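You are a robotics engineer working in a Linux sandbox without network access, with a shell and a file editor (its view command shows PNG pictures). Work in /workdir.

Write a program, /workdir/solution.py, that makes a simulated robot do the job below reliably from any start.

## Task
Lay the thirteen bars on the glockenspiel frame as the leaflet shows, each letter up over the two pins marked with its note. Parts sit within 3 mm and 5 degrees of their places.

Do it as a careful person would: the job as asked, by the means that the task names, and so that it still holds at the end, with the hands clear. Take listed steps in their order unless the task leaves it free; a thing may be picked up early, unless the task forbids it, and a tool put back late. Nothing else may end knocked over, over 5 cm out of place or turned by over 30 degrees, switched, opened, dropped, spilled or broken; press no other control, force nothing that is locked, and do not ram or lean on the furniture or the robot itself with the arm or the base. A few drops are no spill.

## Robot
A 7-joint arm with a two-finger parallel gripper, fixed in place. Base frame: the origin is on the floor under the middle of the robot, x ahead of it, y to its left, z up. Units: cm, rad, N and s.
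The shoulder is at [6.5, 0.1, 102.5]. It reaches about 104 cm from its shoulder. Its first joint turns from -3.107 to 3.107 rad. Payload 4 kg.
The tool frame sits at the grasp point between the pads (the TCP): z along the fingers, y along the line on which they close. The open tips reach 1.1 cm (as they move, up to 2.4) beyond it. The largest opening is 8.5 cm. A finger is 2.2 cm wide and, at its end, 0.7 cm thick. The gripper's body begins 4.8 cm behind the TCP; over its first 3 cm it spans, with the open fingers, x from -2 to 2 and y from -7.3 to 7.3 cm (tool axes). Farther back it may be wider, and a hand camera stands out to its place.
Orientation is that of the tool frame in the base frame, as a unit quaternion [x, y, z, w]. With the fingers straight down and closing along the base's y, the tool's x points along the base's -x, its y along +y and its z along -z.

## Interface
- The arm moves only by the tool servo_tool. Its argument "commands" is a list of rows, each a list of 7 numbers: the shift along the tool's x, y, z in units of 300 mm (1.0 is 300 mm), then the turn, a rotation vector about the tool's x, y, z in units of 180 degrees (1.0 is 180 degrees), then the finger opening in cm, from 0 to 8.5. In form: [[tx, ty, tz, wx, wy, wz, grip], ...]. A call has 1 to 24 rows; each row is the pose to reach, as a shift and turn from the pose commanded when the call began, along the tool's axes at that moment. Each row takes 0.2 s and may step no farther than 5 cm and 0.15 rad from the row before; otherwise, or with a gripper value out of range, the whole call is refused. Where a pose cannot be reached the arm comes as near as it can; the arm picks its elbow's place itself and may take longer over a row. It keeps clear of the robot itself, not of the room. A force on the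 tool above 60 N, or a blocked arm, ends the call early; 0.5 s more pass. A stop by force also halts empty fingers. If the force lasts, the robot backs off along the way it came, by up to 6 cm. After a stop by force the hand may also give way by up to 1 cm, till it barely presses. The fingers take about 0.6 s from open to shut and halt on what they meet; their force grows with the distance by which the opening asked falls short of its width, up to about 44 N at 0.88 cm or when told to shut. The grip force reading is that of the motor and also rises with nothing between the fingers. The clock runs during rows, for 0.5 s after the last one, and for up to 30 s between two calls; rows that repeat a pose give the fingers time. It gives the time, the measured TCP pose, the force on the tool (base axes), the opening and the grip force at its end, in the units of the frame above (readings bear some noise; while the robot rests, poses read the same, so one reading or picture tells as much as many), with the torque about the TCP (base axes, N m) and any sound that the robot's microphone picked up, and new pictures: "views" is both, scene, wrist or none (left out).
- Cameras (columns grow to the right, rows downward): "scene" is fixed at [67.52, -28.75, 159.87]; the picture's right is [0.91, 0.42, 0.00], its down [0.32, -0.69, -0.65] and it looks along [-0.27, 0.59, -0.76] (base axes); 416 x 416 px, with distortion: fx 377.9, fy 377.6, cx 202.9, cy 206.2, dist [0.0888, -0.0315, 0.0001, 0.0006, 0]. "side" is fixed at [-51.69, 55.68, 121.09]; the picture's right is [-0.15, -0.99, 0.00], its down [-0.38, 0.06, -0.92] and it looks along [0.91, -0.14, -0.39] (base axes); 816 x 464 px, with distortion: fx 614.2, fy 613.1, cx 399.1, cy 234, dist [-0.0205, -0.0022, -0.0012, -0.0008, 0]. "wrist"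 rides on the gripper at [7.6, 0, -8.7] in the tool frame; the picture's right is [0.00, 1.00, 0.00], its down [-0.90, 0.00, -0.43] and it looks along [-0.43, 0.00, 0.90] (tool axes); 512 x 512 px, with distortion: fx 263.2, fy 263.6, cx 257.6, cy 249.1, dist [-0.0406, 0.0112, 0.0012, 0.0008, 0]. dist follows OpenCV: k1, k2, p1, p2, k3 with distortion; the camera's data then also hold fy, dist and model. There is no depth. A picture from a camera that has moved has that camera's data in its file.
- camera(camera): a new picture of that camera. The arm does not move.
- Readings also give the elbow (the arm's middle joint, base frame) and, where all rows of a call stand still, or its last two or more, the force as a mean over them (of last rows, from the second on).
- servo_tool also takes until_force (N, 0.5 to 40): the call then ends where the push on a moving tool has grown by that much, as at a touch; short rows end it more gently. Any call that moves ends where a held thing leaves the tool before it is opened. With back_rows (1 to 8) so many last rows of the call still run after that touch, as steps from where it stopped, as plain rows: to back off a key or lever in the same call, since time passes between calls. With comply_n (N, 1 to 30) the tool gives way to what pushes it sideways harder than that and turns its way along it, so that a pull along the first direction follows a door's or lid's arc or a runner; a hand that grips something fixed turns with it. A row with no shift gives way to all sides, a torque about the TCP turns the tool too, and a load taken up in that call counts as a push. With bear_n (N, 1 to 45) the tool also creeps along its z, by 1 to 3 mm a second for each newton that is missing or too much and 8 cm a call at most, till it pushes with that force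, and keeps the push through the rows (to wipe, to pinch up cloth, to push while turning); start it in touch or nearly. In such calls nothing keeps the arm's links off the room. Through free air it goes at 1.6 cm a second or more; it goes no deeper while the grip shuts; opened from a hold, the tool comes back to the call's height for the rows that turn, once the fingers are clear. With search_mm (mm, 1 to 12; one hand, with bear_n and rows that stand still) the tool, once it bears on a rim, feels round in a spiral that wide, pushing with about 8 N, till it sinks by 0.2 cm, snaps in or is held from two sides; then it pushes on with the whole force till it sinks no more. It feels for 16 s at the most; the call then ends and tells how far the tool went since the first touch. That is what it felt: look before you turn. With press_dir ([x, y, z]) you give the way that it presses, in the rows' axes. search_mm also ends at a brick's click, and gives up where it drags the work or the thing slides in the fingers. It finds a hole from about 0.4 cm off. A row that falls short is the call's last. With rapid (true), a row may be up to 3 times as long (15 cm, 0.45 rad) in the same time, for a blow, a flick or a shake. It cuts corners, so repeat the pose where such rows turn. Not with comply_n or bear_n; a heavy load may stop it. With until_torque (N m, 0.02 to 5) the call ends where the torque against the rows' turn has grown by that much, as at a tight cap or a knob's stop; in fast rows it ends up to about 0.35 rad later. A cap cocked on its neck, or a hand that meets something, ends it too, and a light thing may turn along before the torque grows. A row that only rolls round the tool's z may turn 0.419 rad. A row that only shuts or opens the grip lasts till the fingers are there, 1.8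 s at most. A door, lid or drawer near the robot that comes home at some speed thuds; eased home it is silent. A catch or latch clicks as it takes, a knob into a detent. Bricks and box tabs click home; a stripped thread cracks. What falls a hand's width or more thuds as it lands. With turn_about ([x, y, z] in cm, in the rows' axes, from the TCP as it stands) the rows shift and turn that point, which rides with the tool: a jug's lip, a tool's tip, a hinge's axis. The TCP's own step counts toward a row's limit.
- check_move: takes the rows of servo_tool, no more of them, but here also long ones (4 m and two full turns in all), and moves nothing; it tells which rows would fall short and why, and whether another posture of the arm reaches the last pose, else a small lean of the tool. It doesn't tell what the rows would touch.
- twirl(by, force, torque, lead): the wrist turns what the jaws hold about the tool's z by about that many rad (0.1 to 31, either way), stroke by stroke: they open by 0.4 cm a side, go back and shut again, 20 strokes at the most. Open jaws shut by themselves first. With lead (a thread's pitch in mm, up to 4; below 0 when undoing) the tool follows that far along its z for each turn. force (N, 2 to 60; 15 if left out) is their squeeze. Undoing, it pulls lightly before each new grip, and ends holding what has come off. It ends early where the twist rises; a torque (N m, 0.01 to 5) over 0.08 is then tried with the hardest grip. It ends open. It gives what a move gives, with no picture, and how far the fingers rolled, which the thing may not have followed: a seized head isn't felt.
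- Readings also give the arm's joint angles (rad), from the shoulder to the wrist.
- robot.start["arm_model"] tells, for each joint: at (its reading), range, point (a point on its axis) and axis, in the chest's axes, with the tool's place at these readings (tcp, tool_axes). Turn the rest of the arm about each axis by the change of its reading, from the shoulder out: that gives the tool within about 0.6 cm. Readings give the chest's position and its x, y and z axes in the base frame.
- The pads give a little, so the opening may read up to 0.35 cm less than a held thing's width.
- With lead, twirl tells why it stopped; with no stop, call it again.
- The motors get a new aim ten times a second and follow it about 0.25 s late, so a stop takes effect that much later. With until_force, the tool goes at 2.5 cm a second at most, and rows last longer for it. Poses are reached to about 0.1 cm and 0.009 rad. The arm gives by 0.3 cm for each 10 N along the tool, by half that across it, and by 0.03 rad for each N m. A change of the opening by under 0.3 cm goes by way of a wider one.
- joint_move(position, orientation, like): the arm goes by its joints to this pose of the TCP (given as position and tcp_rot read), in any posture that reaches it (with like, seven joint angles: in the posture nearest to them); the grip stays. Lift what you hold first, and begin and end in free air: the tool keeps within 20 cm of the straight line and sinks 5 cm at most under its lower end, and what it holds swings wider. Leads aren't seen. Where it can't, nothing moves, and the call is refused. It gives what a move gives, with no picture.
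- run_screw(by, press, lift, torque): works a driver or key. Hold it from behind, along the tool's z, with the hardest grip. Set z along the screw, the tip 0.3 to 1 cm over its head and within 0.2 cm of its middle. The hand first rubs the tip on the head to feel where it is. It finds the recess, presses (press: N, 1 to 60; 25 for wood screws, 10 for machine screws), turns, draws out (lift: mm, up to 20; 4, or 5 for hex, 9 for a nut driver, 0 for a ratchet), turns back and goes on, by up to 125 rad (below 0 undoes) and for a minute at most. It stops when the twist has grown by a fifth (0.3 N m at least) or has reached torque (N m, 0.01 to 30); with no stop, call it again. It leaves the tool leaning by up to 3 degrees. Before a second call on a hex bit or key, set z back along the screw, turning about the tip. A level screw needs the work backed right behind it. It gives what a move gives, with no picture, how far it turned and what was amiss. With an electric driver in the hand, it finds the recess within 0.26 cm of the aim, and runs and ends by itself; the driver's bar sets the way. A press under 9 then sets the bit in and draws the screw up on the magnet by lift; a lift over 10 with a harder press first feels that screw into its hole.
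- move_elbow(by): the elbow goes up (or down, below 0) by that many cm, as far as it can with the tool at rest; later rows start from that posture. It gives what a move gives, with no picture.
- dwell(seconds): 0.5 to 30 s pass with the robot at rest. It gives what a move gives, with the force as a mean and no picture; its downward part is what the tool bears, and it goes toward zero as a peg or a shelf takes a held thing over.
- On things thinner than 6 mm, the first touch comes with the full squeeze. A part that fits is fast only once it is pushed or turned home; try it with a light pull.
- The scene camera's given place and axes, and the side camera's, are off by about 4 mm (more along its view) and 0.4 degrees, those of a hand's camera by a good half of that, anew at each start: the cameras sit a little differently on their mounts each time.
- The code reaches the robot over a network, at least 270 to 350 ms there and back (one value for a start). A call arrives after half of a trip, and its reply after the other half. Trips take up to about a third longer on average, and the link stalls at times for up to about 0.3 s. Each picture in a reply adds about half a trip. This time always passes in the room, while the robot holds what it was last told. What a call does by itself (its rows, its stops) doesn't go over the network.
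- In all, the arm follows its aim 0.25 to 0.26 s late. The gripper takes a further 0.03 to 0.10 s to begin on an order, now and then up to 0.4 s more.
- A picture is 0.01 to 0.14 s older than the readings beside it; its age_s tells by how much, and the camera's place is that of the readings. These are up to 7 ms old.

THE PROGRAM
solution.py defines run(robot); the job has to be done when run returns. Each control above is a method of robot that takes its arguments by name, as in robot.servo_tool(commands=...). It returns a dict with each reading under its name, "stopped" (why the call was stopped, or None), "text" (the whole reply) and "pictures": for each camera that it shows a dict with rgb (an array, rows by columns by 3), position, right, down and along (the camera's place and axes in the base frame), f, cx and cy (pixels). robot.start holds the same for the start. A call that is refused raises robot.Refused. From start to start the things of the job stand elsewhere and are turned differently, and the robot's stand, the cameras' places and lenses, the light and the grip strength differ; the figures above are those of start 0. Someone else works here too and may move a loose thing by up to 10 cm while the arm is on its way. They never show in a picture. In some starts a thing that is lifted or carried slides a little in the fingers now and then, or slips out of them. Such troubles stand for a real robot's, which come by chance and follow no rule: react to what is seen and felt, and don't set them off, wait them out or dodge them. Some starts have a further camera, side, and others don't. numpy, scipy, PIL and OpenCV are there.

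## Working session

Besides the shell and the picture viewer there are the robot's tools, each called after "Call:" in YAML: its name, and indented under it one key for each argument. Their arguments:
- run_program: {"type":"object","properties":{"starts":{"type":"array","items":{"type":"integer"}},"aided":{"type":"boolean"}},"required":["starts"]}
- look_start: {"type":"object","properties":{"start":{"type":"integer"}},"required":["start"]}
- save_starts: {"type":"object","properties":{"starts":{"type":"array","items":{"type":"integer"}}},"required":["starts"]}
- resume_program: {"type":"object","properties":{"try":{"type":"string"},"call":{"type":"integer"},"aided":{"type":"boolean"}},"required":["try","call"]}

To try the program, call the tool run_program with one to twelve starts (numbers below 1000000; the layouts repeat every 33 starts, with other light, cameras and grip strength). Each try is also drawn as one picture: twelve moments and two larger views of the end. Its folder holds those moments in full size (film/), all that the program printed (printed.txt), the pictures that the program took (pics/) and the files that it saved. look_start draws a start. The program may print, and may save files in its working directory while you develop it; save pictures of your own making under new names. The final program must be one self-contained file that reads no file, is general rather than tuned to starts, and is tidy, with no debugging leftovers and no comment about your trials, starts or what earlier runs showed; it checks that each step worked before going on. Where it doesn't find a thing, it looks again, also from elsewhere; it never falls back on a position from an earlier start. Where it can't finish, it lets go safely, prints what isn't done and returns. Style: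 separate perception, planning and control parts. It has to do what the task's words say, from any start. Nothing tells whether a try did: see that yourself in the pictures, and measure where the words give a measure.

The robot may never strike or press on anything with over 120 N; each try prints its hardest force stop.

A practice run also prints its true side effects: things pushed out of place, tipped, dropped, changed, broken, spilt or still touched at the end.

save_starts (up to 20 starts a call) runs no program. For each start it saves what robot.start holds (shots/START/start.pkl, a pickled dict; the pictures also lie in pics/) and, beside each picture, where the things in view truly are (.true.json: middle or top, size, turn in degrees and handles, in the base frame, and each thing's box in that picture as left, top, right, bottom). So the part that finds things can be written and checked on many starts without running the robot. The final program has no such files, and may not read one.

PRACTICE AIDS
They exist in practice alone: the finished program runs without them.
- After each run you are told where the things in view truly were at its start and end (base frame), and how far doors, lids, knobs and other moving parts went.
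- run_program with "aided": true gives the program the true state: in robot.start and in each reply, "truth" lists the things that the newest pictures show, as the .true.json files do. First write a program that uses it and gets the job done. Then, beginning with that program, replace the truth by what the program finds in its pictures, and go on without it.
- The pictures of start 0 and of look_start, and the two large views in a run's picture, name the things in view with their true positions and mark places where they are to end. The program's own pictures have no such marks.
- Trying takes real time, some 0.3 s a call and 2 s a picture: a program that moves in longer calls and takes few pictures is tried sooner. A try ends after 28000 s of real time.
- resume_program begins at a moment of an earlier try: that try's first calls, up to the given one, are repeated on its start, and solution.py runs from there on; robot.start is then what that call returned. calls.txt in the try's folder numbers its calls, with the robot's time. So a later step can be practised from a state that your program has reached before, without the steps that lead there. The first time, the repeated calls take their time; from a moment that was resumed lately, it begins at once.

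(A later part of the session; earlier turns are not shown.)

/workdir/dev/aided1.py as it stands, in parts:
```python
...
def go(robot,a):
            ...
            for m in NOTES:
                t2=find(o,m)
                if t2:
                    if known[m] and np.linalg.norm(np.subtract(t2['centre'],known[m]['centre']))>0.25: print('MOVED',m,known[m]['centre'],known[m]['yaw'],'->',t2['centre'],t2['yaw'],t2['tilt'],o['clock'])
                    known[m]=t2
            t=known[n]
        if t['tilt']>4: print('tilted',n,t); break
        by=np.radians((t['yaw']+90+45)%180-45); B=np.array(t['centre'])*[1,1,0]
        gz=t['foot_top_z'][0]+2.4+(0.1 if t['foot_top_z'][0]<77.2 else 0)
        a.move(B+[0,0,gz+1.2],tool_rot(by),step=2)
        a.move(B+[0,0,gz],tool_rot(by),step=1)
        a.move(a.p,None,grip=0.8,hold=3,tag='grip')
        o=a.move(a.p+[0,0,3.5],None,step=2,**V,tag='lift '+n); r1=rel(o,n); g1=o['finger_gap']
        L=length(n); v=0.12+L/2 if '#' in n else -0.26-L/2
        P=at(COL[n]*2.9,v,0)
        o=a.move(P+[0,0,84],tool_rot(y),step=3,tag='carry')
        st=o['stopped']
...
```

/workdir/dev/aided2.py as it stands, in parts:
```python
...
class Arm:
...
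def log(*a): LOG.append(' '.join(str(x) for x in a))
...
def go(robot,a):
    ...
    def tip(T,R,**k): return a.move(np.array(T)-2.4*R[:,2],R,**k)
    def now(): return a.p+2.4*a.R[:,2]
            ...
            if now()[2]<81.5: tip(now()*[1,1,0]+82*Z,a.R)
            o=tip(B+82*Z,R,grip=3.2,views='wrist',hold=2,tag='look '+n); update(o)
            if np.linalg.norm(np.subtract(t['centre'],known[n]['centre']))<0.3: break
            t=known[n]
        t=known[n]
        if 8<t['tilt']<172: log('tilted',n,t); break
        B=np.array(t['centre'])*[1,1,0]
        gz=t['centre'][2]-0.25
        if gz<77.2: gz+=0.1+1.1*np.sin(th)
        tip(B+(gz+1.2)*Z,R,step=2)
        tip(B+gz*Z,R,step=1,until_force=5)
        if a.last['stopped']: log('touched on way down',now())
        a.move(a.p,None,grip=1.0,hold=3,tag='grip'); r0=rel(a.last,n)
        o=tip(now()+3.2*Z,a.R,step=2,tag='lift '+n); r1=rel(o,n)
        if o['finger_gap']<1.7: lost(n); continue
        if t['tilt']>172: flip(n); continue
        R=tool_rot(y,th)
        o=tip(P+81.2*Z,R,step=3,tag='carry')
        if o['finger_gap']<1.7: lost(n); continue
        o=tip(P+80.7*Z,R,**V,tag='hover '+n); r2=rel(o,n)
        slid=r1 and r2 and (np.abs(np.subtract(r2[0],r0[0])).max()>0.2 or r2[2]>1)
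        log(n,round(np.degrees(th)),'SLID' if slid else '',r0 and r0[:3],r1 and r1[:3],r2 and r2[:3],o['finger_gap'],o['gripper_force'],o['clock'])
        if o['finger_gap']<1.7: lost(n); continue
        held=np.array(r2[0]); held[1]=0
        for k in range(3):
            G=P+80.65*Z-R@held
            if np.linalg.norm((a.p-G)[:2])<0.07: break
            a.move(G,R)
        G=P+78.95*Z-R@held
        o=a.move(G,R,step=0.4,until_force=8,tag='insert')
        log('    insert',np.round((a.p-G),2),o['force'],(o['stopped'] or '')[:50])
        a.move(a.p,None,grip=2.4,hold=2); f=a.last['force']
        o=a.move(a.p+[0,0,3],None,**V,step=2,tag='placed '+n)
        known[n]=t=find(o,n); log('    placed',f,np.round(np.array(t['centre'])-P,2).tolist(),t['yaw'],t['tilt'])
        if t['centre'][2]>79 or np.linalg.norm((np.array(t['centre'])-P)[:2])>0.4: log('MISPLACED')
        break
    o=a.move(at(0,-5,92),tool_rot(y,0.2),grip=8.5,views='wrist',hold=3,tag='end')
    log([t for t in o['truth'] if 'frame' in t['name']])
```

Call:
run_program:
  starts: [3,4,6,7,8,10]
  aided: true

```text
start 3: the program ran to its end; ended at 282 s after 148 calls; force stops 0; side effects: none; picture: runs/007_start3/film.png
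truly, at the start (base frame, cm): natural note bar middle [16.0, 65.8, 77.9], turned -48.0 degrees; sharp note bar middle [21.8, 60.2, 77.9], turned -47.0 degrees; natural note bar middle [74.0, 9.8, 77.9], turned -45.0 degrees; sharp note bar middle [60.5, 22.9, 77.9], turned -44.0 degrees; natural note bar middle [10.7, 71.8, 77.9], turned -48.0 degrees; natural note bar middle [64.2, 19.9, 77.9], turned -47.0 degrees; sharp note bar middle [27.2, 54.1, 77.9], turned -45.0 degrees; natural note bar middle [19.1, 63.1, 77.9], turned -44.0 degrees; sharp note bar middle [70.8, 13.2, 77.9], turned -48.0 degrees; natural note bar middle [57.2, 26.2, 77.9], turned -46.0 degrees; sharp note bar middle [13.5, 68.9, 77.9], turned -45.0 degrees; natural note bar middle [67.5, 16.5, 77.9], turned -44.0 degrees; natural note bar middle [24.4, 57.1, 77.9], turned -48.0 degrees; glockenspiel frame middle [49.5, 49.5, 77.9], turned -45.0 degrees; drive pedal footswitch middle [67.8, 37.4, 80.6], slid to -0.0 (shut 0.0, open 0.2); bar rest middle [65.6, 18.0, 76.8], turned -46.0 degrees
truly, at the end (base frame, cm): natural note bar middle [38.0, 52.6, 78.8], turned -45.0 degrees; sharp note bar middle [47.2, 59.6, 78.8], turned -45.0 degrees; natural note bar middle [40.3, 50.8, 78.8], turned -45.0 degrees; sharp note bar middle [49.1, 57.3, 78.8], turned -45.0 degrees; natural note bar middle [42.5, 48.9, 78.8], turned -45.0 degrees; natural note bar middle [44.7, 47.0, 78.8], turned -45.0 degrees; sharp note bar middle [52.9, 53.1, 78.8], turned -45.0 degrees; natural note bar middle [47.0, 45.2, 78.8], turned -45.0 degrees; sharp note bar middle [54.7, 50.7, 78.8], turned -45.0 degrees; natural note bar middle [49.2, 43.3, 78.8], turned -45.0 degrees; sharp note bar middle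 [56.5, 48.5, 78.8], turned -45.0 degrees; natural note bar middle [51.5, 41.5, 78.8], turned -46.0 degrees; natural note bar middle [53.6, 39.3, 78.8], turned -45.0 degrees; glockenspiel frame middle [49.4, 49.5, 77.9], turned -45.0 degrees; drive pedal footswitch middle [67.8, 37.4, 80.6], slid to -0.0 (shut 0.0, open 0.2); glockenspiel leaflet middle [61.2, 69.6, 89.3], turned -45.0 degrees
truly, parts that move: drive pedal footswitch slides from 0 (shut) to 2 (open) mm: -0 at the start, -0 to -0 on the way, -0 at the end; drive gain knob turns from 0 (shut) to 270 (open) degrees: 135 at the start, 135 to 135 on the way, 135 at the end; tempo dial turns from 0 (shut) to 270 (open) degrees: 67.5 at the start, 67.5 to 67.5 on the way, 67.5 at the end; metronome switch turns from -12 (shut) to 12 (open) degrees: -12 at the start, -12 to -12 on the way, -12 at the end; echo pedal footswitch slides from 0 (shut) to 2 (open) mm: -0 at the start, -0 to -0 on the way, -0 at the end

start 4: the program ran to its end; ended at 299 s after 157 calls; force stops 0; side effects: none; picture: runs/007_start4/film.png
truly, at the start (base frame, cm): natural note bar middle [14.9, 65.9, 77.9], turned -47.0 degrees; sharp note bar middle [20.8, 60.4, 77.9], turned -46.0 degrees; natural note bar middle [70.2, 6.1, 77.9], turned -49.0 degrees; sharp note bar middle [57.5, 20.1, 77.9], turned -47.0 degrees; natural note bar middle [9.4, 71.8, 77.9], turned -47.0 degrees; natural note bar middle [61.0, 16.9, 77.9], turned -50.0 degrees; sharp note bar middle [26.3, 54.5, 77.9], turned -44.0 degrees; natural note bar middle [18.0, 63.3, 77.9], turned -43.0 degrees; sharp note bar middle [67.1, 9.7, 77.9], turned -52.0 degrees; natural note bar middle [54.5, 23.7, 77.9], turned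 -50.0 degrees; sharp note bar middle [12.3, 69.0, 77.9], turned -44.0 degrees; natural note bar middle [64.1, 13.3, 77.9], turned -47.0 degrees; natural note bar middle [23.4, 57.3, 77.9], turned -47.0 degrees; glockenspiel frame middle [46.0, 46.0, 77.9], turned -45.0 degrees; bar rest middle [18.0, 63.3, 76.8], turned -45.0 degrees
truly, at the end (base frame, cm): natural note bar middle [34.5, 49.2, 78.8], turned -45.0 degrees; sharp note bar middle [43.6, 56.2, 78.8], turned -45.0 degrees; natural note bar middle [36.8, 47.4, 78.8], turned -45.0 degrees; sharp note bar middle [45.6, 53.9, 78.8], turned -45.0 degrees; natural note bar middle [39.0, 45.4, 78.8], turned -45.0 degrees; natural note bar middle [41.2, 43.4, 78.8], turned -45.0 degrees; sharp note bar middle [49.2, 49.5, 78.8], turned -45.0 degrees; natural note bar middle [43.6, 41.6, 78.8], turned -45.0 degrees; sharp note bar middle [51.2, 47.2, 78.8], turned -45.0 degrees; natural note bar middle [45.8, 39.8, 78.8], turned -45.0 degrees; sharp note bar middle [53.1, 45.0, 78.8], turned -45.0 degrees; natural note bar middle [47.9, 37.9, 78.8], turned -46.0 degrees; natural note bar middle [50.1, 35.9, 78.8], turned -45.0 degrees; glockenspiel frame middle [45.8, 46.1, 77.9], turned -45.0 degrees; drive pedal footswitch middle [64.3, 33.9, 80.6], slid to -0.0 (shut 0.0, open 0.2); drive gain knob middle [68.2, 40.2, 80.3], turned to 135.0 degrees (shut 0.0, open 270.0)
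truly, parts that move: drive pedal footswitch slides from 0 (shut) to 2 (open) mm: -0 at the start, -0 to -0 on the way, -0 at the end; drive gain knob turns from 0 (shut) to 270 (open) degrees: 135 at the start, 135 to 135 on the way, 135 at the end; tempo dial turns from 0 (shut) to 270 (open) degrees: 67.5 at the start, 67.5 to 67.5 on the way, 67.5 at the end; metronome switch turns from -12 (shut) to 12 (open) degrees: -12 at the start, -12 to -12 on the way, -12 at the end; echo pedal footswitch slides from 0 (shut) to 2 (open) mm: -0 at the start, -0 to -0 on the way, -0 at the end

start 6: the program ran to its end; ended at 300 s after 163 calls; force stops 0; side effects: none; picture: runs/007_start6/film.png
truly, at the start (base frame, cm): natural note bar middle [16.7, 68.4, 77.9], turned -57.0 degrees; sharp note bar middle [21.6, 62.0, 77.9], turned -56.0 degrees; natural note bar middle [71.2, 10.9, 77.9], turned -44.0 degrees; sharp note bar middle [57.5, 23.8, 77.9], turned -43.0 degrees; natural note bar middle [12.3, 75.2, 77.9], turned -57.0 degrees; natural note bar middle [61.3, 20.9, 77.9], turned -46.0 degrees; sharp note bar middle [26.0, 55.3, 77.9], turned -54.0 degrees; natural note bar middle [19.2, 65.3, 77.9], turned -53.0 degrees; sharp note bar middle [67.9, 14.2, 77.9], turned -47.0 degrees; natural note bar middle [54.2, 27.1, 77.9], turned -46.0 degrees; sharp note bar middle [14.6, 71.9, 77.9], turned -54.0 degrees; natural note bar middle [64.6, 17.5, 77.9], turned -43.0 degrees; natural note bar middle [23.6, 58.5, 77.9], turned -57.0 degrees; bar rest middle [62.7, 19.0, 76.8], turned -45.0 degrees; drive pedal footswitch middle [67.8, 37.4, 80.6], slid to -0.0 (shut 0.0, open 0.2); glockenspiel frame middle [49.5, 49.5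, 77.9], turned -45.0 degrees
truly, at the end (base frame, cm): natural note bar middle [38.1, 52.6, 78.8], turned -46.0 degrees; sharp note bar middle [47.2, 59.7, 78.8], turned -45.0 degrees; natural note bar middle [40.4, 50.7, 78.8], turned -45.0 degrees; sharp note bar middle [49.1, 57.4, 78.8], turned -45.0 degrees; natural note bar middle [42.6, 49.0, 78.8], turned -45.0 degrees; natural note bar middle [44.7, 47.0, 78.8], turned -45.0 degrees; sharp note bar middle [52.9, 52.9, 78.8], turned -45.0 degrees; natural note bar middle [47.0, 45.1, 78.8], turned -43.0 degrees; sharp note bar middle [54.2, 49.2, 79.8], turned 137.0 degrees; natural note bar middle [49.2, 43.4, 78.8], turned -45.0 degrees; sharp note bar middle [56.6, 48.4, 78.8], turned -46.0 degrees; natural note bar middle [51.4, 41.4, 78.8], turned -45.0 degrees; natural note bar middle [53.7, 39.4, 78.8], turned -45.0 degrees; glockenspiel frame middle [49.4, 49.6, 77.9], turned -45.0 degrees; drive pedal footswitch middle [67.8, 37.4, 80.6], slid to -0.0 (shut 0.0, open 0.2); drive gain knob middle [71.7, 43.7, 80.3], turned to 135.0 degrees (shut 0.0, open 270.0)
truly, parts that move: drive pedal footswitch slides from 0 (shut) to 2 (open) mm: -0 at the start, -0 to -0 on the way, -0 at the end; drive gain knob turns from 0 (shut) to 270 (open) degrees: 135 at the start, 135 to 135 on the way, 135 at the end; tempo dial turns from 0 (shut) to 270 (open) degrees: 67.5 at the start, 67.5 to 67.5 on the way, 67.5 at the end; metronome switch turns from -12 (shut) to 12 (open) degrees: -12 at the start, -12 to -12 on the way, -12 at the end; echo pedal footswitch slides from 0 (shut) to 2 (open) mm: -0 at the start, -0 to -0 on the way, -0 at the end

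start 7: the program ran to its end; ended at 285 s after 149 calls; force stops 0; side effects: none; picture: runs/007_start7/film.png
truly, at the start (base frame, cm): natural note bar middle [23.6, 64.1, 77.9], turned -32.0 degrees; sharp note bar middle [30.7, 60.4, 77.9], turned -30.0 degrees; natural note bar middle [83.8, 8.7, 77.9], turned -34.0 degrees; sharp note bar middle [68.0, 19.0, 77.9], turned -33.0 degrees; natural note bar middle [16.7, 68.4, 77.9], turned -32.0 degrees; natural note bar middle [72.2, 16.8, 77.9], turned -36.0 degrees; sharp note bar middle [37.6, 56.2, 77.9], turned -29.0 degrees; natural note bar middle [27.2, 62.4, 77.9], turned -27.0 degrees; sharp note bar middle [79.9, 11.4, 77.9], turned -37.0 degrees; natural note bar middle [64.1, 21.6, 77.9], turned -35.0 degrees; sharp note bar middle [20.2, 66.4, 77.9], turned -29.0 degrees; natural note bar middle [76.1, 14.1, 77.9], turned -33.0 degrees; natural note bar middle [34.1, 58.2, 77.9], turned -32.0 degrees; glockenspiel frame middle [60.1, 45.9, 77.9], turned -45.0 degrees; bar rest middle [27.2, 62.4, 76.8], turned -30.0 degrees
truly, at the end (base frame, cm): natural note bar middle [48.7, 49.2, 78.8], turned -45.0 degrees; sharp note bar middle [57.7, 56.2, 78.8], turned -45.0 degrees; natural note bar middle [50.9, 47.4, 78.8], turned -45.0 degrees; sharp note bar middle [59.7, 53.8, 78.8], turned -45.0 degrees; natural note bar middle [53.1, 45.5, 78.8], turned -45.0 degrees; natural note bar middle [55.2, 43.5, 78.8], turned -45.0 degrees; sharp note bar middle [63.4, 49.5, 78.8], turned -45.0 degrees; natural note bar middle [57.7, 41.6, 78.8], turned -45.0 degrees; sharp note bar middle [65.2, 47.3, 78.8], turned -45.0 degrees; natural note bar middle [59.8,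 39.9, 78.8], turned -45.0 degrees; sharp note bar middle [67.1, 44.9, 78.8], turned -45.0 degrees; natural note bar middle [62.1, 37.7, 78.8], turned -45.0 degrees; natural note bar middle [64.3, 36.0, 78.8], turned -44.0 degrees; glockenspiel frame middle [60.0, 46.0, 77.9], turned -45.0 degrees; drive pedal footswitch middle [78.4, 33.9, 80.6], slid to -0.0 (shut 0.0, open 0.2); glockenspiel leaflet middle [71.8, 66.1, 89.3], turned -45.0 degrees
truly, parts that move: tempo dial turns from 0 (shut) to 270 (open) degrees: 67.5 at the start, 67.5 to 67.5 on the way, 67.5 at the end; drive pedal footswitch slides from 0 (shut) to 2 (open) mm: -0 at the start, -0 to -0 on the way, -0 at the end; drive gain knob turns from 0 (shut) to 270 (open) degrees: 135 at the start, 135 to 135 on the way, 135 at the end; metronome switch turns from -12 (shut) to 12 (open) degrees: -12 at the start, -12 to -12 on the way, -12 at the end; echo pedal footswitch slides from 0 (shut) to 2 (open) mm: -0 at the start, -0 to -0 on the way, -0 at the end

start 8: the program ran to its end; ended at 295 s after 158 calls; force stops 0; side effects: none; picture: runs/007_start8/film.png
truly, at the start (base frame, cm): natural note bar middle [12.6, 52.2, 77.9], turned -45.0 degrees; sharp note bar middle [18.7, 46.9, 77.9], turned -44.0 degrees; natural note bar middle [73.6, -5.2, 77.9], turned -37.0 degrees; sharp note bar middle [58.3, 5.8, 77.9], turned -35.0 degrees; natural note bar middle [6.9, 57.9, 77.9], turned -45.0 degrees; natural note bar middle [62.4, 3.4, 77.9], turned -38.0 degrees; sharp note bar middle [24.4, 41.1, 77.9], turned -42.0 degrees; natural note bar middle [15.8, 49.6, 77.9], turned -41.0 degrees; sharp note bar middle [69.9, -2.4, 77.9], turned -40.0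 degrees; natural note bar middle [54.6, 8.6, 77.9], turned -38.0 degrees; sharp note bar middle [9.9, 55.1, 77.9], turned -42.0 degrees; natural note bar middle [66.1, 0.5, 77.9], turned -35.0 degrees; natural note bar middle [21.5, 43.9, 77.9], turned -45.0 degrees; bar rest middle [15.8, 49.6, 76.8], turned -43.0 degrees; metronome switch middle [28.8, 66.2, 79.2], turned to -12.0 degrees (shut -12.0, open 12.0); memory stick middle [18.4, 72.9, 76.4], turned 115.0 degrees
truly, at the end (base frame, cm): natural note bar middle [38.0, 38.5, 78.8], turned -45.0 degrees; sharp note bar middle [47.1, 45.5, 78.8], turned -45.0 degrees; natural note bar middle [40.4, 36.6, 78.8], turned -45.0 degrees; sharp note bar middle [49.0, 43.2, 78.8], turned -45.0 degrees; natural note bar middle [42.7, 34.7, 78.8], turned -45.0 degrees; natural note bar middle [44.7, 32.9, 78.8], turned -45.0 degrees; sharp note bar middle [52.9, 38.7, 78.8], turned -45.0 degrees; natural note bar middle [46.9, 31.0, 78.8], turned -45.0 degrees; sharp note bar middle [54.7, 36.7, 78.8], turned -44.0 degrees; natural note bar middle [49.3, 29.3, 78.8], turned -45.0 degrees; sharp note bar middle [56.6, 34.3, 78.8], turned -45.0 degrees; natural note bar middle [51.4, 27.3, 78.8], turned -45.0 degrees; natural note bar middle [53.6, 25.2, 78.8], turned -45.0 degrees; glockenspiel frame middle [49.4, 35.4, 77.9], turned -45.0 degrees; drive pedal footswitch middle [67.8, 23.2, 80.6], slid to -0.0 (shut 0.0, open 0.2); glockenspiel leaflet middle [61.2, 55.5, 89.3], turned -45.0 degrees
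truly, parts that move: metronome switch turns from -12 (shut) to 12 (open) degrees: -12 at the start, -12 to -12 on the way, -12 at the end; tempo dial turns from 0 (shut) to 270 (open) degrees: 67.5 at the start, 67.5 to 67.5 on the way, 67.5 at the end; drive pedal footswitch slides from 0 (shut) to 2 (open) mm: -0 at the start, -0 to -0 on the way, -0 at the end; drive gain knob turns from 0 (shut) to 270 (open) degrees: 135 at the start, 135 to 135 on the way, 135 at the end; echo pedal footswitch slides from 0 (shut) to 2 (open) mm: -0 at the start, -0 to -0 on the way, -0 at the end

start 10: the program ran to its end; ended at 336 s after 170 calls; force stops 0; side effects: none; picture: runs/007_start10/film.png
truly, at the start (base frame, cm): natural note bar middle [16.2, 67.9, 77.9], turned -60.0 degrees; sharp note bar middle [20.7, 61.2, 77.9], turned -59.0 degrees; natural note bar middle [77.8, 9.5, 77.9], turned -42.0 degrees; sharp note bar middle [63.7, 21.8, 77.9], turned -41.0 degrees; natural note bar middle [12.2, 74.9, 77.9], turned -60.0 degrees; natural note bar middle [67.5, 19.1, 77.9], turned -44.0 degrees; sharp note bar middle [24.7, 54.2, 77.9], turned -57.0 degrees; natural note bar middle [18.6, 64.6, 77.9], turned -56.0 degrees; sharp note bar middle [74.4, 12.7, 77.9], turned -45.0 degrees; natural note bar middle [60.2, 25.0, 77.9], turned -44.0 degrees; sharp note bar middle [14.3, 71.4, 77.9], turned -57.0 degrees; natural note bar middle [71.0, 15.9, 77.9], turned -41.0 degrees; natural note bar middle [22.6, 57.6, 77.9], turned -60.0 degrees; glockenspiel frame middle [49.5, 49.5, 77.9], turned -45.0 degrees; drive pedal footswitch middle [67.8, 37.4, 80.6], slid to -0.0 (shut 0.0, open 0.2)
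truly, at the end (base frame, cm): natural note bar middle [38.1, 52.6, 78.8], turned -45.0 degrees; sharp note bar middle [47.2, 59.7, 78.8], turned -45.0 degrees; natural note bar middle [40.2, 50.8, 78.8], turned -45.0 degrees; sharp note bar middle [55.2, 43.2, 78.8], turned 134.0 degrees; natural note bar middle [42.5, 49.0, 78.8], turned -45.0 degrees; natural note bar middle [44.8, 47.0, 78.8], turned -45.0 degrees; sharp note bar middle [52.7, 53.1, 78.8], turned -45.0 degrees; natural note bar middle [47.0, 45.1, 78.8], turned -45.0 degrees; sharp note bar middle [54.6, 50.9, 78.8], turned -45.0 degrees; natural note bar middle [50.2, 42.0, 79.6], turned -131.0 degrees; sharp note bar middle [56.6, 48.5, 78.8], turned -45.0 degrees; natural note bar middle [65.5, 23.2, 77.9], turned -43.0 degrees; natural note bar middle [53.6, 39.5, 79.2], turned -45.0 degrees; glockenspiel frame middle [49.4, 49.6, 77.9], turned -45.0 degrees; drive pedal footswitch middle [67.8, 37.4, 80.6], slid to -0.0 (shut 0.0, open 0.2); drive gain knob middle [71.7, 43.7, 80.3], turned to 135.0 degrees (shut 0.0, open 270.0)
truly, parts that move: drive pedal footswitch slides from 0 (shut) to 2 (open) mm: -0 at the start, -0 to -0 on the way, -0 at the end; drive gain knob turns from 0 (shut) to 270 (open) degrees: 135 at the start, 135 to 135 on the way, 135 at the end; tempo dial turns from 0 (shut) to 270 (open) degrees: 67.5 at the start, 67.5 to 67.5 on the way, 67.5 at the end; metronome switch turns from -12 (shut) to 12 (open) degrees: -12 at the start, -12 to -12 on the way, -12 at the end; echo pedal footswitch slides from 0 (shut) to 2 (open) mm: -0 at the start, -0 to -0 on the way, -0 at the end
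```

```bash
cd /workdir; for s in 3 4 6 7 8 10; do echo == $s; grep -E "SLID|LOST|lies|MOVED|tilted|MISPL|touched|staged|corner|up |turned|touch|pivot|flipped|Error" runs/007_start$s/log.txt | sed "s/'name': '[a-z ]*', //; s/'size': [^]]*], //; s/'foot_top_z'/z/" | cut -c1-220; done; cat runs/007_start4/log.txt | cut -c1-150 | head -30
```

```text
== 3
G# 0 SLID ([-0.03, -0.03, 2.06], -48.0, 0) ([-0.12, -0.01, 2.08], -48.0, 0) ([-0.1, 0.04, 2.42], -45.0, 0) 2.0 18.4 92.5
== 4
== 6
LOST G# 91.8 [54.6 50.6 81.3]  {'centre': [54.6, 49.1, 79.5], 'yaw': 135.0, 'tilt': 138, z: [78.6, 80.3]}
   lies {'centre': [54.6, 49.1, 79.5], 'yaw': 135.0, 'tilt': 138, z: [78.6, 80.3]}
tilted G# {'centre': [54.6, 49.1, 79.5], 'yaw': 135.0, 'tilt': 138, z: [78.6, 80.3]}
MOVED G# [54.6, 49.1, 79.5] 135.0 -> [54.3, 49.2, 79.6] 135.0 126 125.8
E 16 SLID ([0.06, -0.02, 2.14], -57.0, 0) ([0.05, 0.05, 2.04], -57.0, 0) ([-0.07, 0.06, 2.5], -45.0, 1) 2.02 27.7 178.5
MOVED G# [54.2, 49.3, 79.5] 135.0 -> [54.2, 49.1, 79.8] 129.0 117 248.4
LOST B 254.2 [64.6 17.5 80.9]  {'centre': [64.8, 17.8, 78.7], 'yaw': -48.0, 'tilt': 17, z: [77.2, 80.1]}
   lies {'centre': [64.8, 17.8, 77.9], 'yaw': -50.0, 'tilt': 0, z: [77.7, 78.2]}
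== 7
== 8
== 10
LOST D# 53.8 [49.8 54.8 81.2] stopped in row 13: the held thing left t {'centre': [55.3, 43.1, 78.6], 'yaw': 133.0, 'tilt': 167, z: [77.2, 80.1]}
   lies {'centre': [55.3, 43.1, 78.6], 'yaw': 133.0, 'tilt': 167, z: [77.2, 80.1]}
tilted D# {'centre': [55.3, 43.1, 78.6], 'yaw': 133.0, 'tilt': 167, z: [77.2, 80.1]}
LOST D 158.6 [77.8  9.4 80.9]  {'centre': [78.1, 9.1, 77.9], 'yaw': -47.0, 'tilt': 0, z: [77.7, 78.2]}
   lies {'centre': [78.1, 9.1, 77.9], 'yaw': -47.0, 'tilt': 0, z: [77.7, 78.2]}
LOST E 198.7 [25.8 63.6 81. ] stopped in row 8: the held thing left th {'centre': [18.5, 69.6, 77.9], 'yaw': -57.0, 'tilt': 0, z: [77.7, 78.2]}
   lies {'centre': [18.5, 69.6, 77.9], 'yaw': -57.0, 'tilt': 0, z: [77.7, 78.2]}
LOST A 276.9 [49.1 43.3 81.2] stopped in row 8: the held thing left th {'centre': [50.2, 42.0, 79.6], 'yaw': -132.0, 'tilt': 90, z: [78.6, 80.6]}
   lies {'centre': [50.2, 42.0, 79.6], 'yaw': -132.0, 'tilt': 90, z: [78.6, 80.6]}
tilted A {'centre': [50.2, 42.0, 79.6], 'yaw': -132.0, 'tilt': 90, z: [78.6, 80.6]}
LOST B 300.9 [57.5 33.6 81.1] stopped in row 9: the held thing left th {'centre': [65.5, 23.2, 77.9], 'yaw': -43.0, 'tilt': 12, z: [76.8, 79.0]}
   lies {'centre': [65.5, 23.2, 77.9], 'yaw': -43.0, 'tilt': 12, z: [76.8, 79.0]}
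tilted B {'centre': [65.5, 23.2, 77.9], 'yaw': -43.0, 'tilt': 12, z: [76.8, 79.0]}
MISPLACED
frame [46. 46.  0.]
C# 0  ([-0.11, -0.03, 2.23], -46.0, 0) ([-0.1, -0.01, 2.16], -46.0, 0) ([-0.08, -0.02, 2.17], -45.0, 1) 2.0 29.2 33.5
    insert [-0.09  0.05 -0.05] [1.6, 1.7, 0.4] 
    placed [-0.7, 0.2, 0.8] [-0.14, 0.05, 78.8] -45.0 0
D# 0  ([-0.06, 0.03, 2.09], -47.0, 0) ([-0.07, 0.0, 2.11], -47.0, 0) ([-0.05, -0.03, 2.16], -45.0, 0) 2.0 30.3 54.8
    insert [ 0.04 -0.   -0.08] [-0.7, -0.6, -0.5] 
    placed [0.7, 0.1, -0.1] [0.02, 0.02, 78.8] -45.0 0
F# 0  ([0.02, 0.02, 2.17], -44.0, 0) ([0.06, 0.0, 2.14], -44.0, 0) ([-0.03, -0.02, 2.07], -45.0, 0) 1.99 30.8 74.8
    insert [-0.04  0.05  0.01] [-0.8, 0.4, -1.1] 
    placed [0.0, 0.1, 0.8] [-0.08, 0.12, 78.8] -45.0 0
G# 0  ([-0.01, -0.02, 1.97], -52.0, 0) ([0.03, -0.03, 2.01], -52.0, 0) ([0.03, 0.03, 2.03], -45.0, 1) 1.99 30.0 97.1
    insert [ 0.02  0.02 -0.05] [0.0, 0.5, 1.4] 
    placed [-0.7, -1.0, -0.1] [0.06, 0.06, 78.8] -45.0 0
A# 0  ([-0.17, -0.02, 2.0], -44.0, 0) ([-0.13, -0.03, 2.07], -44.0, 0) ([-0.17, 0.03, 2.06], -45.0, 1) 2.0 30.4 120.8
    insert [-0.   -0.05 -0.09] [0.1, 0.0, -0.2] 
    placed [-0.1, -0.6, 0.1] [0.09, -0.01, 78.8] -45.0 0
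C 0  ([-0.13, 0.0, 2.28], -47.0, 0) ([-0.18, -0.06, 2.26], -47.0, 0) ([-0.17, -0.02, 2.18], -45.0, 0) 2.01 30.7 143.4
    insert [-0.   -0.01 -0.03] [-0.6, 0.4, -1.0] 
    placed [-1.2, -0.7, 0.6] [0.06, 0.0, 78.8] -45.0 0
D 0  ([0.0, -0.01, 2.09], -49.0, 0) ([0.07, 0.02, 2.12], -49.0, 0) ([0.04, 0.0, 2.14], -45.0, 0) 1.99 30.0 168.6
    insert [-0.02  0.07 -0.04] [0.1, -0.3, -0.8] 
    placed [-0.4, 0.6, -0.7] [-0.01, 0.13, 78.8] -45.0 0
E 4  ([0.14, 0.01, 2.04], -47.0, 0) ([0.2, -0.02, 2.1], -47.0, 0) ([0.14, -0.06, 2.12], -45.0, 1) 1.98 30.6 188.5
    insert [-0.15  0.08 -0.1 ] [0.6, -0.8, -0.3] 
    placed [0.2, -0.1, 1.0] [-0.17, 0.07, 78.8] -45.0 0
F 0  ([0.15, 0.0, 2.08], -49.0, 0) ([0.22, -0.01, 2.01], -49.0, 0) ([0.18, -0.03, 2.03], -45.0, 0) 1.99 30.8 209.5
    insert [-0.11  0.02  0.  ] [-2.1, 1.9, 0.3] 
    placed [0.5, 0.4, 0.0] [-0.13, 0.02, 78.8] -45.0 0
G 0  ([-0.01, -0.02, 2.01], -44.0, 0) ([-0.01, -0.03, 2.01], -44.0, 0) ([-0.02, 0.06, 2.02], -46.0, 1) 1.98 30.8 233.4
    insert [0.08 0.05 1.22] [-0.2, 0.3, -0.9] stopped in row 4: the force on the tool changed by
```

```bash
cd /workdir; python3 - <<'E'
s=open('dev/aided2.py').read()
s=s.replace("""        if gz<77.2: gz+=0.1+1.1*np.sin(th)
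""","""        if gz<77.2: gz+=0.1+1.1*np.sin(th)
        else: gz+=-0.75+1.1*np.sin(th)
""")
s=s.replace("G=P+78.95*Z-R@held\n","G=P+max(78.95,78.55+(2.4-held[2])+1.1*np.sin(th))*Z-R@held\n")
s=s.replace("o=tip(now()+3.2*Z,a.R,step=2,tag='lift '+n)","o=tip(now()*[1,1,0]+80.8*Z,a.R,step=2,tag='lift '+n)")
s=s.replace("o=tip(P+81.2*Z,R,step=3,tag='carry')","o=tip(P+80.8*Z,R,step=3,tag='carry')").replace("o=tip(P+80.7*Z,R,**V","o=tip(P+80.5*Z,R,**V")
s=s.replace("""        log('    insert',""","""        log('    insert',np.round(now()[2],2),""")
open('solution.py','w').write(s); open('dev/aided3.py','w').write(s)
E
```

```text
(no output)
```

Call:
run_program:
  starts: [10,6,0,9,11]
  aided: true

```text
start 10: the program ran to its end; ended at 299 s after 156 calls; force stops 0; side effects: none; picture: runs/008_start10/film.png
truly, at the start (base frame, cm): natural note bar middle [16.2, 67.9, 77.9], turned -60.0 degrees; sharp note bar middle [20.7, 61.2, 77.9], turned -59.0 degrees; natural note bar middle [77.8, 9.5, 77.9], turned -42.0 degrees; sharp note bar middle [63.7, 21.8, 77.9], turned -41.0 degrees; natural note bar middle [12.2, 74.9, 77.9], turned -60.0 degrees; natural note bar middle [67.5, 19.1, 77.9], turned -44.0 degrees; sharp note bar middle [24.7, 54.2, 77.9], turned -57.0 degrees; natural note bar middle [18.6, 64.6, 77.9], turned -56.0 degrees; sharp note bar middle [74.4, 12.7, 77.9], turned -45.0 degrees; natural note bar middle [60.2, 25.0, 77.9], turned -44.0 degrees; sharp note bar middle [14.3, 71.4, 77.9], turned -57.0 degrees; natural note bar middle [71.0, 15.9, 77.9], turned -41.0 degrees; natural note bar middle [22.6, 57.6, 77.9], turned -60.0 degrees; glockenspiel frame middle [49.5, 49.5, 77.9], turned -45.0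 degrees; drive pedal footswitch middle [67.8, 37.4, 80.6], slid to -0.0 (shut 0.0, open 0.2)
truly, at the end (base frame, cm): natural note bar middle [38.1, 52.7, 78.8], turned -45.0 degrees; sharp note bar middle [47.2, 59.6, 78.8], turned -45.0 degrees; natural note bar middle [40.3, 50.8, 78.8], turned -46.0 degrees; sharp note bar middle [49.1, 57.4, 78.8], turned -45.0 degrees; natural note bar middle [42.6, 49.1, 78.8], turned -45.0 degrees; natural note bar middle [44.7, 47.1, 78.8], turned -45.0 degrees; sharp note bar middle [52.8, 53.1, 78.8], turned -45.0 degrees; natural note bar middle [46.9, 45.2, 78.8], turned -45.0 degrees; sharp note bar middle [54.7, 50.8, 78.8], turned -45.0 degrees; natural note bar middle [49.2, 43.2, 78.8], turned -45.0 degrees; sharp note bar middle [56.6, 48.5, 78.8], turned -45.0 degrees; natural note bar middle [51.4, 41.5, 78.8], turned -45.0 degrees; natural note bar middle [53.7, 39.4, 78.8], turned -46.0 degrees; glockenspiel frame middle [49.4, 49.6, 77.9], turned -45.0 degrees; drive pedal footswitch middle [67.8, 37.4, 80.6], slid to -0.0 (shut 0.0, open 0.2); glockenspiel leaflet middle [61.2, 69.6, 89.3], turned -45.0 degrees
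truly, parts that move: drive pedal footswitch slides from 0 (shut) to 2 (open) mm: -0 at the start, -0 to -0 on the way, -0 at the end; drive gain knob turns from 0 (shut) to 270 (open) degrees: 135 at the start, 135 to 135 on the way, 135 at the end; tempo dial turns from 0 (shut) to 270 (open) degrees: 67.5 at the start, 67.5 to 67.5 on the way, 67.5 at the end; metronome switch turns from -12 (shut) to 12 (open) degrees: -12 at the start, -12 to -12 on the way, -12 at the end; echo pedal footswitch slides from 0 (shut) to 2 (open) mm: -0 at the start, -0 to -0 on the way, -0 at the end

start 6: the program ran to its end; ended at 289 s after 161 calls; force stops 0; side effects: none; picture: runs/008_start6/film.png
truly, at the start (base frame, cm): natural note bar middle [16.7, 68.4, 77.9], turned -57.0 degrees; sharp note bar middle [21.6, 62.0, 77.9], turned -56.0 degrees; natural note bar middle [71.2, 10.9, 77.9], turned -44.0 degrees; sharp note bar middle [57.5, 23.8, 77.9], turned -43.0 degrees; natural note bar middle [12.3, 75.2, 77.9], turned -57.0 degrees; natural note bar middle [61.3, 20.9, 77.9], turned -46.0 degrees; sharp note bar middle [26.0, 55.3, 77.9], turned -54.0 degrees; natural note bar middle [19.2, 65.3, 77.9], turned -53.0 degrees; sharp note bar middle [67.9, 14.2, 77.9], turned -47.0 degrees; natural note bar middle [54.2, 27.1, 77.9], turned -46.0 degrees; sharp note bar middle [14.6, 71.9, 77.9], turned -54.0 degrees; natural note bar middle [64.6, 17.5, 77.9], turned -43.0 degrees; natural note bar middle [23.6, 58.5, 77.9], turned -57.0 degrees; bar rest middle [62.7, 19.0, 76.8], turned -45.0 degrees; drive pedal footswitch middle [67.8, 37.4, 80.6], slid to -0.0 (shut 0.0, open 0.2); glockenspiel frame middle [49.5, 49.5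, 77.9], turned -45.0 degrees
truly, at the end (base frame, cm): natural note bar middle [38.0, 52.6, 78.8], turned -45.0 degrees; sharp note bar middle [47.1, 59.7, 78.8], turned -45.0 degrees; natural note bar middle [40.4, 50.8, 78.8], turned -44.0 degrees; sharp note bar middle [49.0, 57.4, 78.8], turned -46.0 degrees; natural note bar middle [42.7, 49.0, 78.8], turned -44.0 degrees; natural note bar middle [44.8, 47.0, 78.8], turned -45.0 degrees; sharp note bar middle [52.8, 53.1, 78.8], turned -45.0 degrees; natural note bar middle [47.0, 45.3, 78.8], turned -45.0 degrees; sharp note bar middle [54.6, 50.8, 78.8], turned -45.0 degrees; natural note bar middle [49.2, 43.3, 78.8], turned -45.0 degrees; sharp note bar middle [56.6, 48.5, 78.8], turned -45.0 degrees; natural note bar middle [51.5, 41.3, 78.8], turned -45.0 degrees; natural note bar middle [53.7, 39.4, 78.8], turned -45.0 degrees; glockenspiel frame middle [49.4, 49.6, 77.9], turned -45.0 degrees; drive pedal footswitch middle [67.8, 37.4, 80.6], slid to -0.0 (shut 0.0, open 0.2); drive gain knob middle [71.7, 43.7, 80.3], turned to 135.0 degrees (shut 0.0, open 270.0)
truly, parts that move: drive pedal footswitch slides from 0 (shut) to 2 (open) mm: -0 at the start, -0 to -0 on the way, -0 at the end; drive gain knob turns from 0 (shut) to 270 (open) degrees: 135 at the start, 135 to 135 on the way, 135 at the end; tempo dial turns from 0 (shut) to 270 (open) degrees: 67.5 at the start, 67.5 to 67.5 on the way, 67.5 at the end; metronome switch turns from -12 (shut) to 12 (open) degrees: -12 at the start, -12 to -12 on the way, -12 at the end; echo pedal footswitch slides from 0 (shut) to 2 (open) mm: -0 at the start, -0 to -0 on the way, -0 at the end

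start 0: the program ran to its end; ended at 280 s after 152 calls; force stops 0; side effects: none; picture: runs/008_start0/film.png
truly, at the start (base frame, cm): natural note bar middle [13.7, 63.8, 77.9], turned -57.0 degrees; sharp note bar middle [18.6, 57.4, 77.9], turned -55.0 degrees; natural note bar middle [73.1, 5.1, 77.9], turned -43.0 degrees; sharp note bar middle [59.1, 17.6, 77.9], turned -42.0 degrees; natural note bar middle [9.3, 70.5, 77.9], turned -57.0 degrees; natural note bar middle [62.9, 14.8, 77.9], turned -45.0 degrees; sharp note bar middle [23.1, 50.7, 77.9], turned -54.0 degrees; natural note bar middle [16.3, 60.7, 77.9], turned -52.0 degrees; sharp note bar middle [69.7, 8.3, 77.9], turned -46.0 degrees; natural note bar middle [55.6, 20.9, 77.9], turned -44.0 degrees; sharp note bar middle [11.6, 67.3, 77.9], turned -54.0 degrees; natural note bar middle [66.3, 11.6, 77.9], turned -42.0 degrees; natural note bar middle [20.7, 54.0, 77.9], turned -57.0 degrees; bar rest middle [16.3, 60.7, 76.8], turned -55.0 degrees; computer mouse middle [-31.6, 66.5, 78.3], turned 53.0 degrees; metronome switch middle [28.8, 73.3, 79.2], turned to -12.0 degrees (shut -12.0, open 12.0)
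truly, at the end (base frame, cm): natural note bar middle [38.1, 45.7, 78.8], turned -45.0 degrees; sharp note bar middle [47.1, 52.6, 78.8], turned -45.0 degrees; natural note bar middle [40.3, 43.8, 78.8], turned -45.0 degrees; sharp note bar middle [49.0, 50.4, 78.8], turned -45.0 degrees; natural note bar middle [42.7, 41.9, 78.8], turned -44.0 degrees; natural note bar middle [45.1, 39.5, 79.6], turned 44.0 degrees; sharp note bar middle [52.7, 46.1, 78.8], turned -45.0 degrees; natural note bar middle [47.1, 38.1, 78.8], turned -45.0 degrees; sharp note bar middle [54.7, 43.7, 78.8], turned -45.0 degrees; natural note bar middle [49.2, 36.3, 78.8], turned -45.0 degrees; sharp note bar middle [56.6, 41.5, 78.8], turned -45.0 degrees; natural note bar middle [51.5, 34.3, 78.8], turned -45.0 degrees; natural note bar middle [53.7, 32.4, 78.8], turned -45.0 degrees; glockenspiel frame middle [49.4, 42.5, 77.9], turned -45.0 degrees; drive pedal footswitch middle [67.8, 30.3, 80.6], slid to -0.0 (shut 0.0, open 0.2); drive gain knob middle [71.7, 36.6, 80.3], turned to 135.0 degrees (shut 0.0, open 270.0)
truly, parts that move: metronome switch turns from -12 (shut) to 12 (open) degrees: -12 at the start, -12 to -12 on the way, -12 at the end; tempo dial turns from 0 (shut) to 270 (open) degrees: 67.5 at the start, 67.5 to 67.5 on the way, 67.5 at the end; drive pedal footswitch slides from 0 (shut) to 2 (open) mm: -0 at the start, -0 to -0 on the way, -0 at the end; drive gain knob turns from 0 (shut) to 270 (open) degrees: 135 at the start, 135 to 135 on the way, 135 at the end; echo pedal footswitch slides from 0 (shut) to 2 (open) mm: -0 at the start, -0 to -0 on the way, -0 at the end

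start 9: the program ran to its end; ended at 299 s after 158 calls; force stops 0; side effects: none; picture: runs/008_start9/film.png
truly, at the start (base frame, cm): natural note bar middle [23.5, 64.6, 77.9], turned -47.0 degrees; sharp note bar middle [29.4, 59.2, 77.9], turned -45.0 degrees; natural note bar middle [80.1, 7.9, 77.9], turned -54.0 degrees; sharp note bar middle [68.8, 23.0, 77.9], turned -53.0 degrees; natural note bar middle [17.9, 70.5, 77.9], turned -47.0 degrees; natural note bar middle [72.0, 19.5, 77.9], turned -56.0 degrees; sharp note bar middle [35.0, 53.3, 77.9], turned -44.0 degrees; natural note bar middle [26.6, 62.0, 77.9], turned -42.0 degrees; sharp note bar middle [77.4, 11.7, 77.9], turned -57.0 degrees; natural note bar middle [66.1, 26.8, 77.9], turned -56.0 degrees; sharp note bar middle [20.8, 67.7, 77.9], turned -44.0 degrees; natural note bar middle [74.7, 15.6, 77.9], turned -53.0 degrees; natural note bar middle [32.1, 56.2, 77.9], turned -47.0 degrees; bar rest middle [26.6, 62.0, 76.8], turned -44.0 degrees
truly, at the end (base frame, cm): natural note bar middle [45.2, 52.7, 78.8], turned -45.0 degrees; sharp note bar middle [54.3, 59.8, 78.8], turned -45.0 degrees; natural note bar middle [47.4, 50.8, 78.8], turned -45.0 degrees; sharp note bar middle [56.1, 57.3, 78.8], turned -45.0 degrees; natural note bar middle [49.7, 49.1, 78.8], turned -45.0 degrees; natural note bar middle [51.8, 47.0, 78.8], turned -44.0 degrees; sharp note bar middle [59.8, 53.0, 78.8], turned -45.0 degrees; natural note bar middle [54.1, 45.3, 78.8], turned -45.0 degrees; sharp note bar middle [61.8, 50.8, 78.8], turned -45.0 degrees; natural note bar middle [56.3, 43.3, 78.8], turned -45.0 degrees; sharp note bar middle [63.7, 48.5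, 78.8], turned -45.0 degrees; natural note bar middle [58.5, 41.5, 78.8], turned -45.0 degrees; natural note bar middle [60.7, 39.3, 78.8], turned -45.0 degrees; glockenspiel frame middle [56.5, 49.6, 77.9], turned -45.0 degrees; drive pedal footswitch middle [74.9, 37.4, 80.6], slid to -0.0 (shut 0.0, open 0.2); glockenspiel leaflet middle [68.2, 69.6, 89.3], turned -45.0 degrees
truly, parts that move: tempo dial turns from 0 (shut) to 270 (open) degrees: 67.5 at the start, 67.5 to 67.5 on the way, 67.5 at the end; drive pedal footswitch slides from 0 (shut) to 2 (open) mm: -0 at the start, -0 to -0 on the way, -0 at the end; drive gain knob turns from 0 (shut) to 270 (open) degrees: 135 at the start, 135 to 135 on the way, 135 at the end; metronome switch turns from -12 (shut) to 12 (open) degrees: -12 at the start, -12 to -12 on the way, -12 at the end; echo pedal footswitch slides from 0 (shut) to 2 (open) mm: -0 at the start, -0 to -0 on the way, -0 at the end

start 11: the program ran to its end; ended at 286 s after 154 calls; force stops 0; side effects: none; picture: runs/008_start11/film.png
truly, at the start (base frame, cm): natural note bar middle [20.5, 68.4, 77.9], turned -44.0 degrees; sharp note bar middle [26.8, 63.3, 77.9], turned -42.0 degrees; natural note bar middle [72.9, 11.5, 77.9], turned -51.0 degrees; sharp note bar middle [60.8, 25.9, 77.9], turned -50.0 degrees; natural note bar middle [14.7, 74.0, 77.9], turned -44.0 degrees; natural note bar middle [64.2, 22.6, 77.9], turned -53.0 degrees; sharp note bar middle [32.6, 57.8, 77.9], turned -41.0 degrees; natural note bar middle [23.8, 66.0, 77.9], turned -39.0 degrees; sharp note bar middle [70.0, 15.2, 77.9], turned -54.0 degrees; natural note bar middle [57.9, 29.6, 77.9], turned -53.0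 degrees; sharp note bar middle [17.7, 71.3, 77.9], turned -41.0 degrees; natural note bar middle [67.1, 18.9, 77.9], turned -50.0 degrees; natural note bar middle [29.6, 60.4, 77.9], turned -44.0 degrees; glockenspiel frame middle [53.0, 53.0, 77.9], turned -45.0 degrees
truly, at the end (base frame, cm): natural note bar middle [41.6, 56.2, 78.8], turned -45.0 degrees; sharp note bar middle [50.7, 63.2, 78.8], turned -45.0 degrees; natural note bar middle [43.8, 54.4, 78.8], turned -45.0 degrees; sharp note bar middle [52.7, 61.0, 78.8], turned -43.0 degrees; natural note bar middle [46.3, 52.4, 78.8], turned -45.0 degrees; natural note bar middle [48.2, 50.6, 78.8], turned -45.0 degrees; sharp note bar middle [56.3, 56.5, 78.8], turned -45.0 degrees; natural note bar middle [50.5, 48.7, 78.8], turned -45.0 degrees; sharp note bar middle [58.3, 54.3, 78.8], turned -46.0 degrees; natural note bar middle [52.8, 46.8, 78.8], turned -46.0 degrees; sharp note bar middle [60.1, 52.0, 78.8], turned -45.0 degrees; natural note bar middle [55.0, 45.1, 78.8], turned -45.0 degrees; natural note bar middle [57.2, 42.9, 78.8], turned -45.0 degrees; glockenspiel frame middle [53.0, 53.1, 77.9], turned -45.0 degrees; drive pedal footswitch middle [71.4, 40.9, 80.6], slid to -0.0 (shut 0.0, open 0.2); drive gain knob middle [75.2, 47.2, 80.3], turned to 135.0 degrees (shut 0.0, open 270.0)
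truly, parts that move: drive pedal footswitch slides from 0 (shut) to 2 (open) mm: -0 at the start, -0 to -0 on the way, -0 at the end; drive gain knob turns from 0 (shut) to 270 (open) degrees: 135 at the start, 135 to 135 on the way, 135 at the end; tempo dial turns from 0 (shut) to 270 (open) degrees: 67.5 at the start, 67.5 to 67.5 on the way, 67.5 at the end; metronome switch turns from -12 (shut) to 12 (open) degrees: -12 at the start, -12 to -12 on the way, -12 at the end; echo pedal footswitch slides from 0 (shut) to 2 (open) mm: -0 at the start, -0 to -0 on the way, -0 at the end
```

```bash
cd /workdir; cat > dev/ev.sh <<'E'
for d in "$@"; do echo == $d; grep -E "SLID|LOST|lies|MOVED|tilted|MISPL|touched|staged|corner|up |turned|touch|pivot|flipped|Error|stopped" $d/log.txt | sed "s/'name': '[a-z ]*', //; s/'size': [^]]*], //; s/'foot_top_z'/z/" | cut -c1-200; done
E
sh dev/ev.sh runs/008_*; cat runs/008_start9/log.txt | grep -E "insert|placed" | cut -c1-150 | head -30
```

```text
== runs/008_start0
    insert 79.12 [ 0.09 -0.09  0.57] [0.2, -0.2, -0.4] stopped in row 3: the force on the tool changed by
MISPLACED
== runs/008_start10
== runs/008_start11
== runs/008_start6
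F 0 SLID ([0.0, 0.0, 1.45], -46.0, 0) ([-0.09, -0.01, 1.65], -46.0, 0) ([-0.07, 0.01, 1.67], -45.0, 0) 1.99 27.4 202.4
== runs/008_start9
    insert 78.74 [0.03 0.04 0.02] [-0.9, 0.5, 0.2] 
    placed [0.2, 0.4, -0.7] [0.05, 0.12, 78.8] -45.0 0
    insert 78.72 [ 0.   -0.07 -0.02] [1.5, -0.9, -0.1] 
    placed [-0.5, 0.0, 0.1] [0.02, -0.01, 78.8] -45.0 0
    insert 78.54 [-0.08  0.02 -0.15] [-0.2, -0.8, 0.4] 
    placed [0.9, -0.3, -0.1] [-0.08, 0.09, 78.8] -45.0 0
    insert 78.59 [ 0.05  0.03 -0.1 ] [-0.2, -1.0, 0.7] 
    placed [1.1, 0.3, 0.3] [0.05, 0.13, 78.8] -45.0 0
    insert 78.64 [ 0.02 -0.01 -0.06] [0.3, 1.8, -0.9] 
    placed [-0.5, -0.7, 0.0] [0.08, -0.05, 78.8] -45.0 0
    insert 78.55 [ 0.08 -0.05  0.  ] [-1.2, 0.9, -1.3] 
    placed [0.1, 0.0, -0.5] [0.15, -0.03, 78.8] -45.0 0
    insert 78.62 [-0.01 -0.13 -0.07] [-0.4, 0.8, -1.3] 
    placed [0.6, 0.6, 0.1] [-0.02, 0.1, 78.8] -45.0 0
    insert 78.72 [0.03 0.17 0.13] [-0.4, 0.3, -0.6] 
    placed [-0.1, 1.0, -0.5] [0.02, 0.14, 78.8] -45.0 0
    insert 78.5 [ 0.01 -0.02 -0.05] [-1.1, 0.9, 3.2] 
    placed [-0.6, 0.8, 3.3] [-0.03, -0.01, 78.8] -44.0 0
    insert 78.62 [-0.01  0.09  0.07] [0.0, 0.2, -0.1] 
    placed [-0.1, -0.4, 0.0] [0.02, 0.15, 78.8] -45.0 0
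    insert 78.52 [-0.   -0.04 -0.03] [-0.4, 0.3, 0.1] 
    placed [-0.3, -0.3, -0.3] [-0.11, 0.02, 78.8] -45.0 0
    insert 78.61 [0.08 0.09 0.06] [0.2, 0.1, 0.1] 
    placed [0.0, 0.0, -0.1] [0.07, 0.09, 78.8] -45.0 0
    insert 78.64 [-0.05 -0.05  0.09] [1.8, 1.5, 2.0] 
    placed [0.5, 0.7, 2.8] [-0.06, -0.04, 78.8] -45.0 0
```

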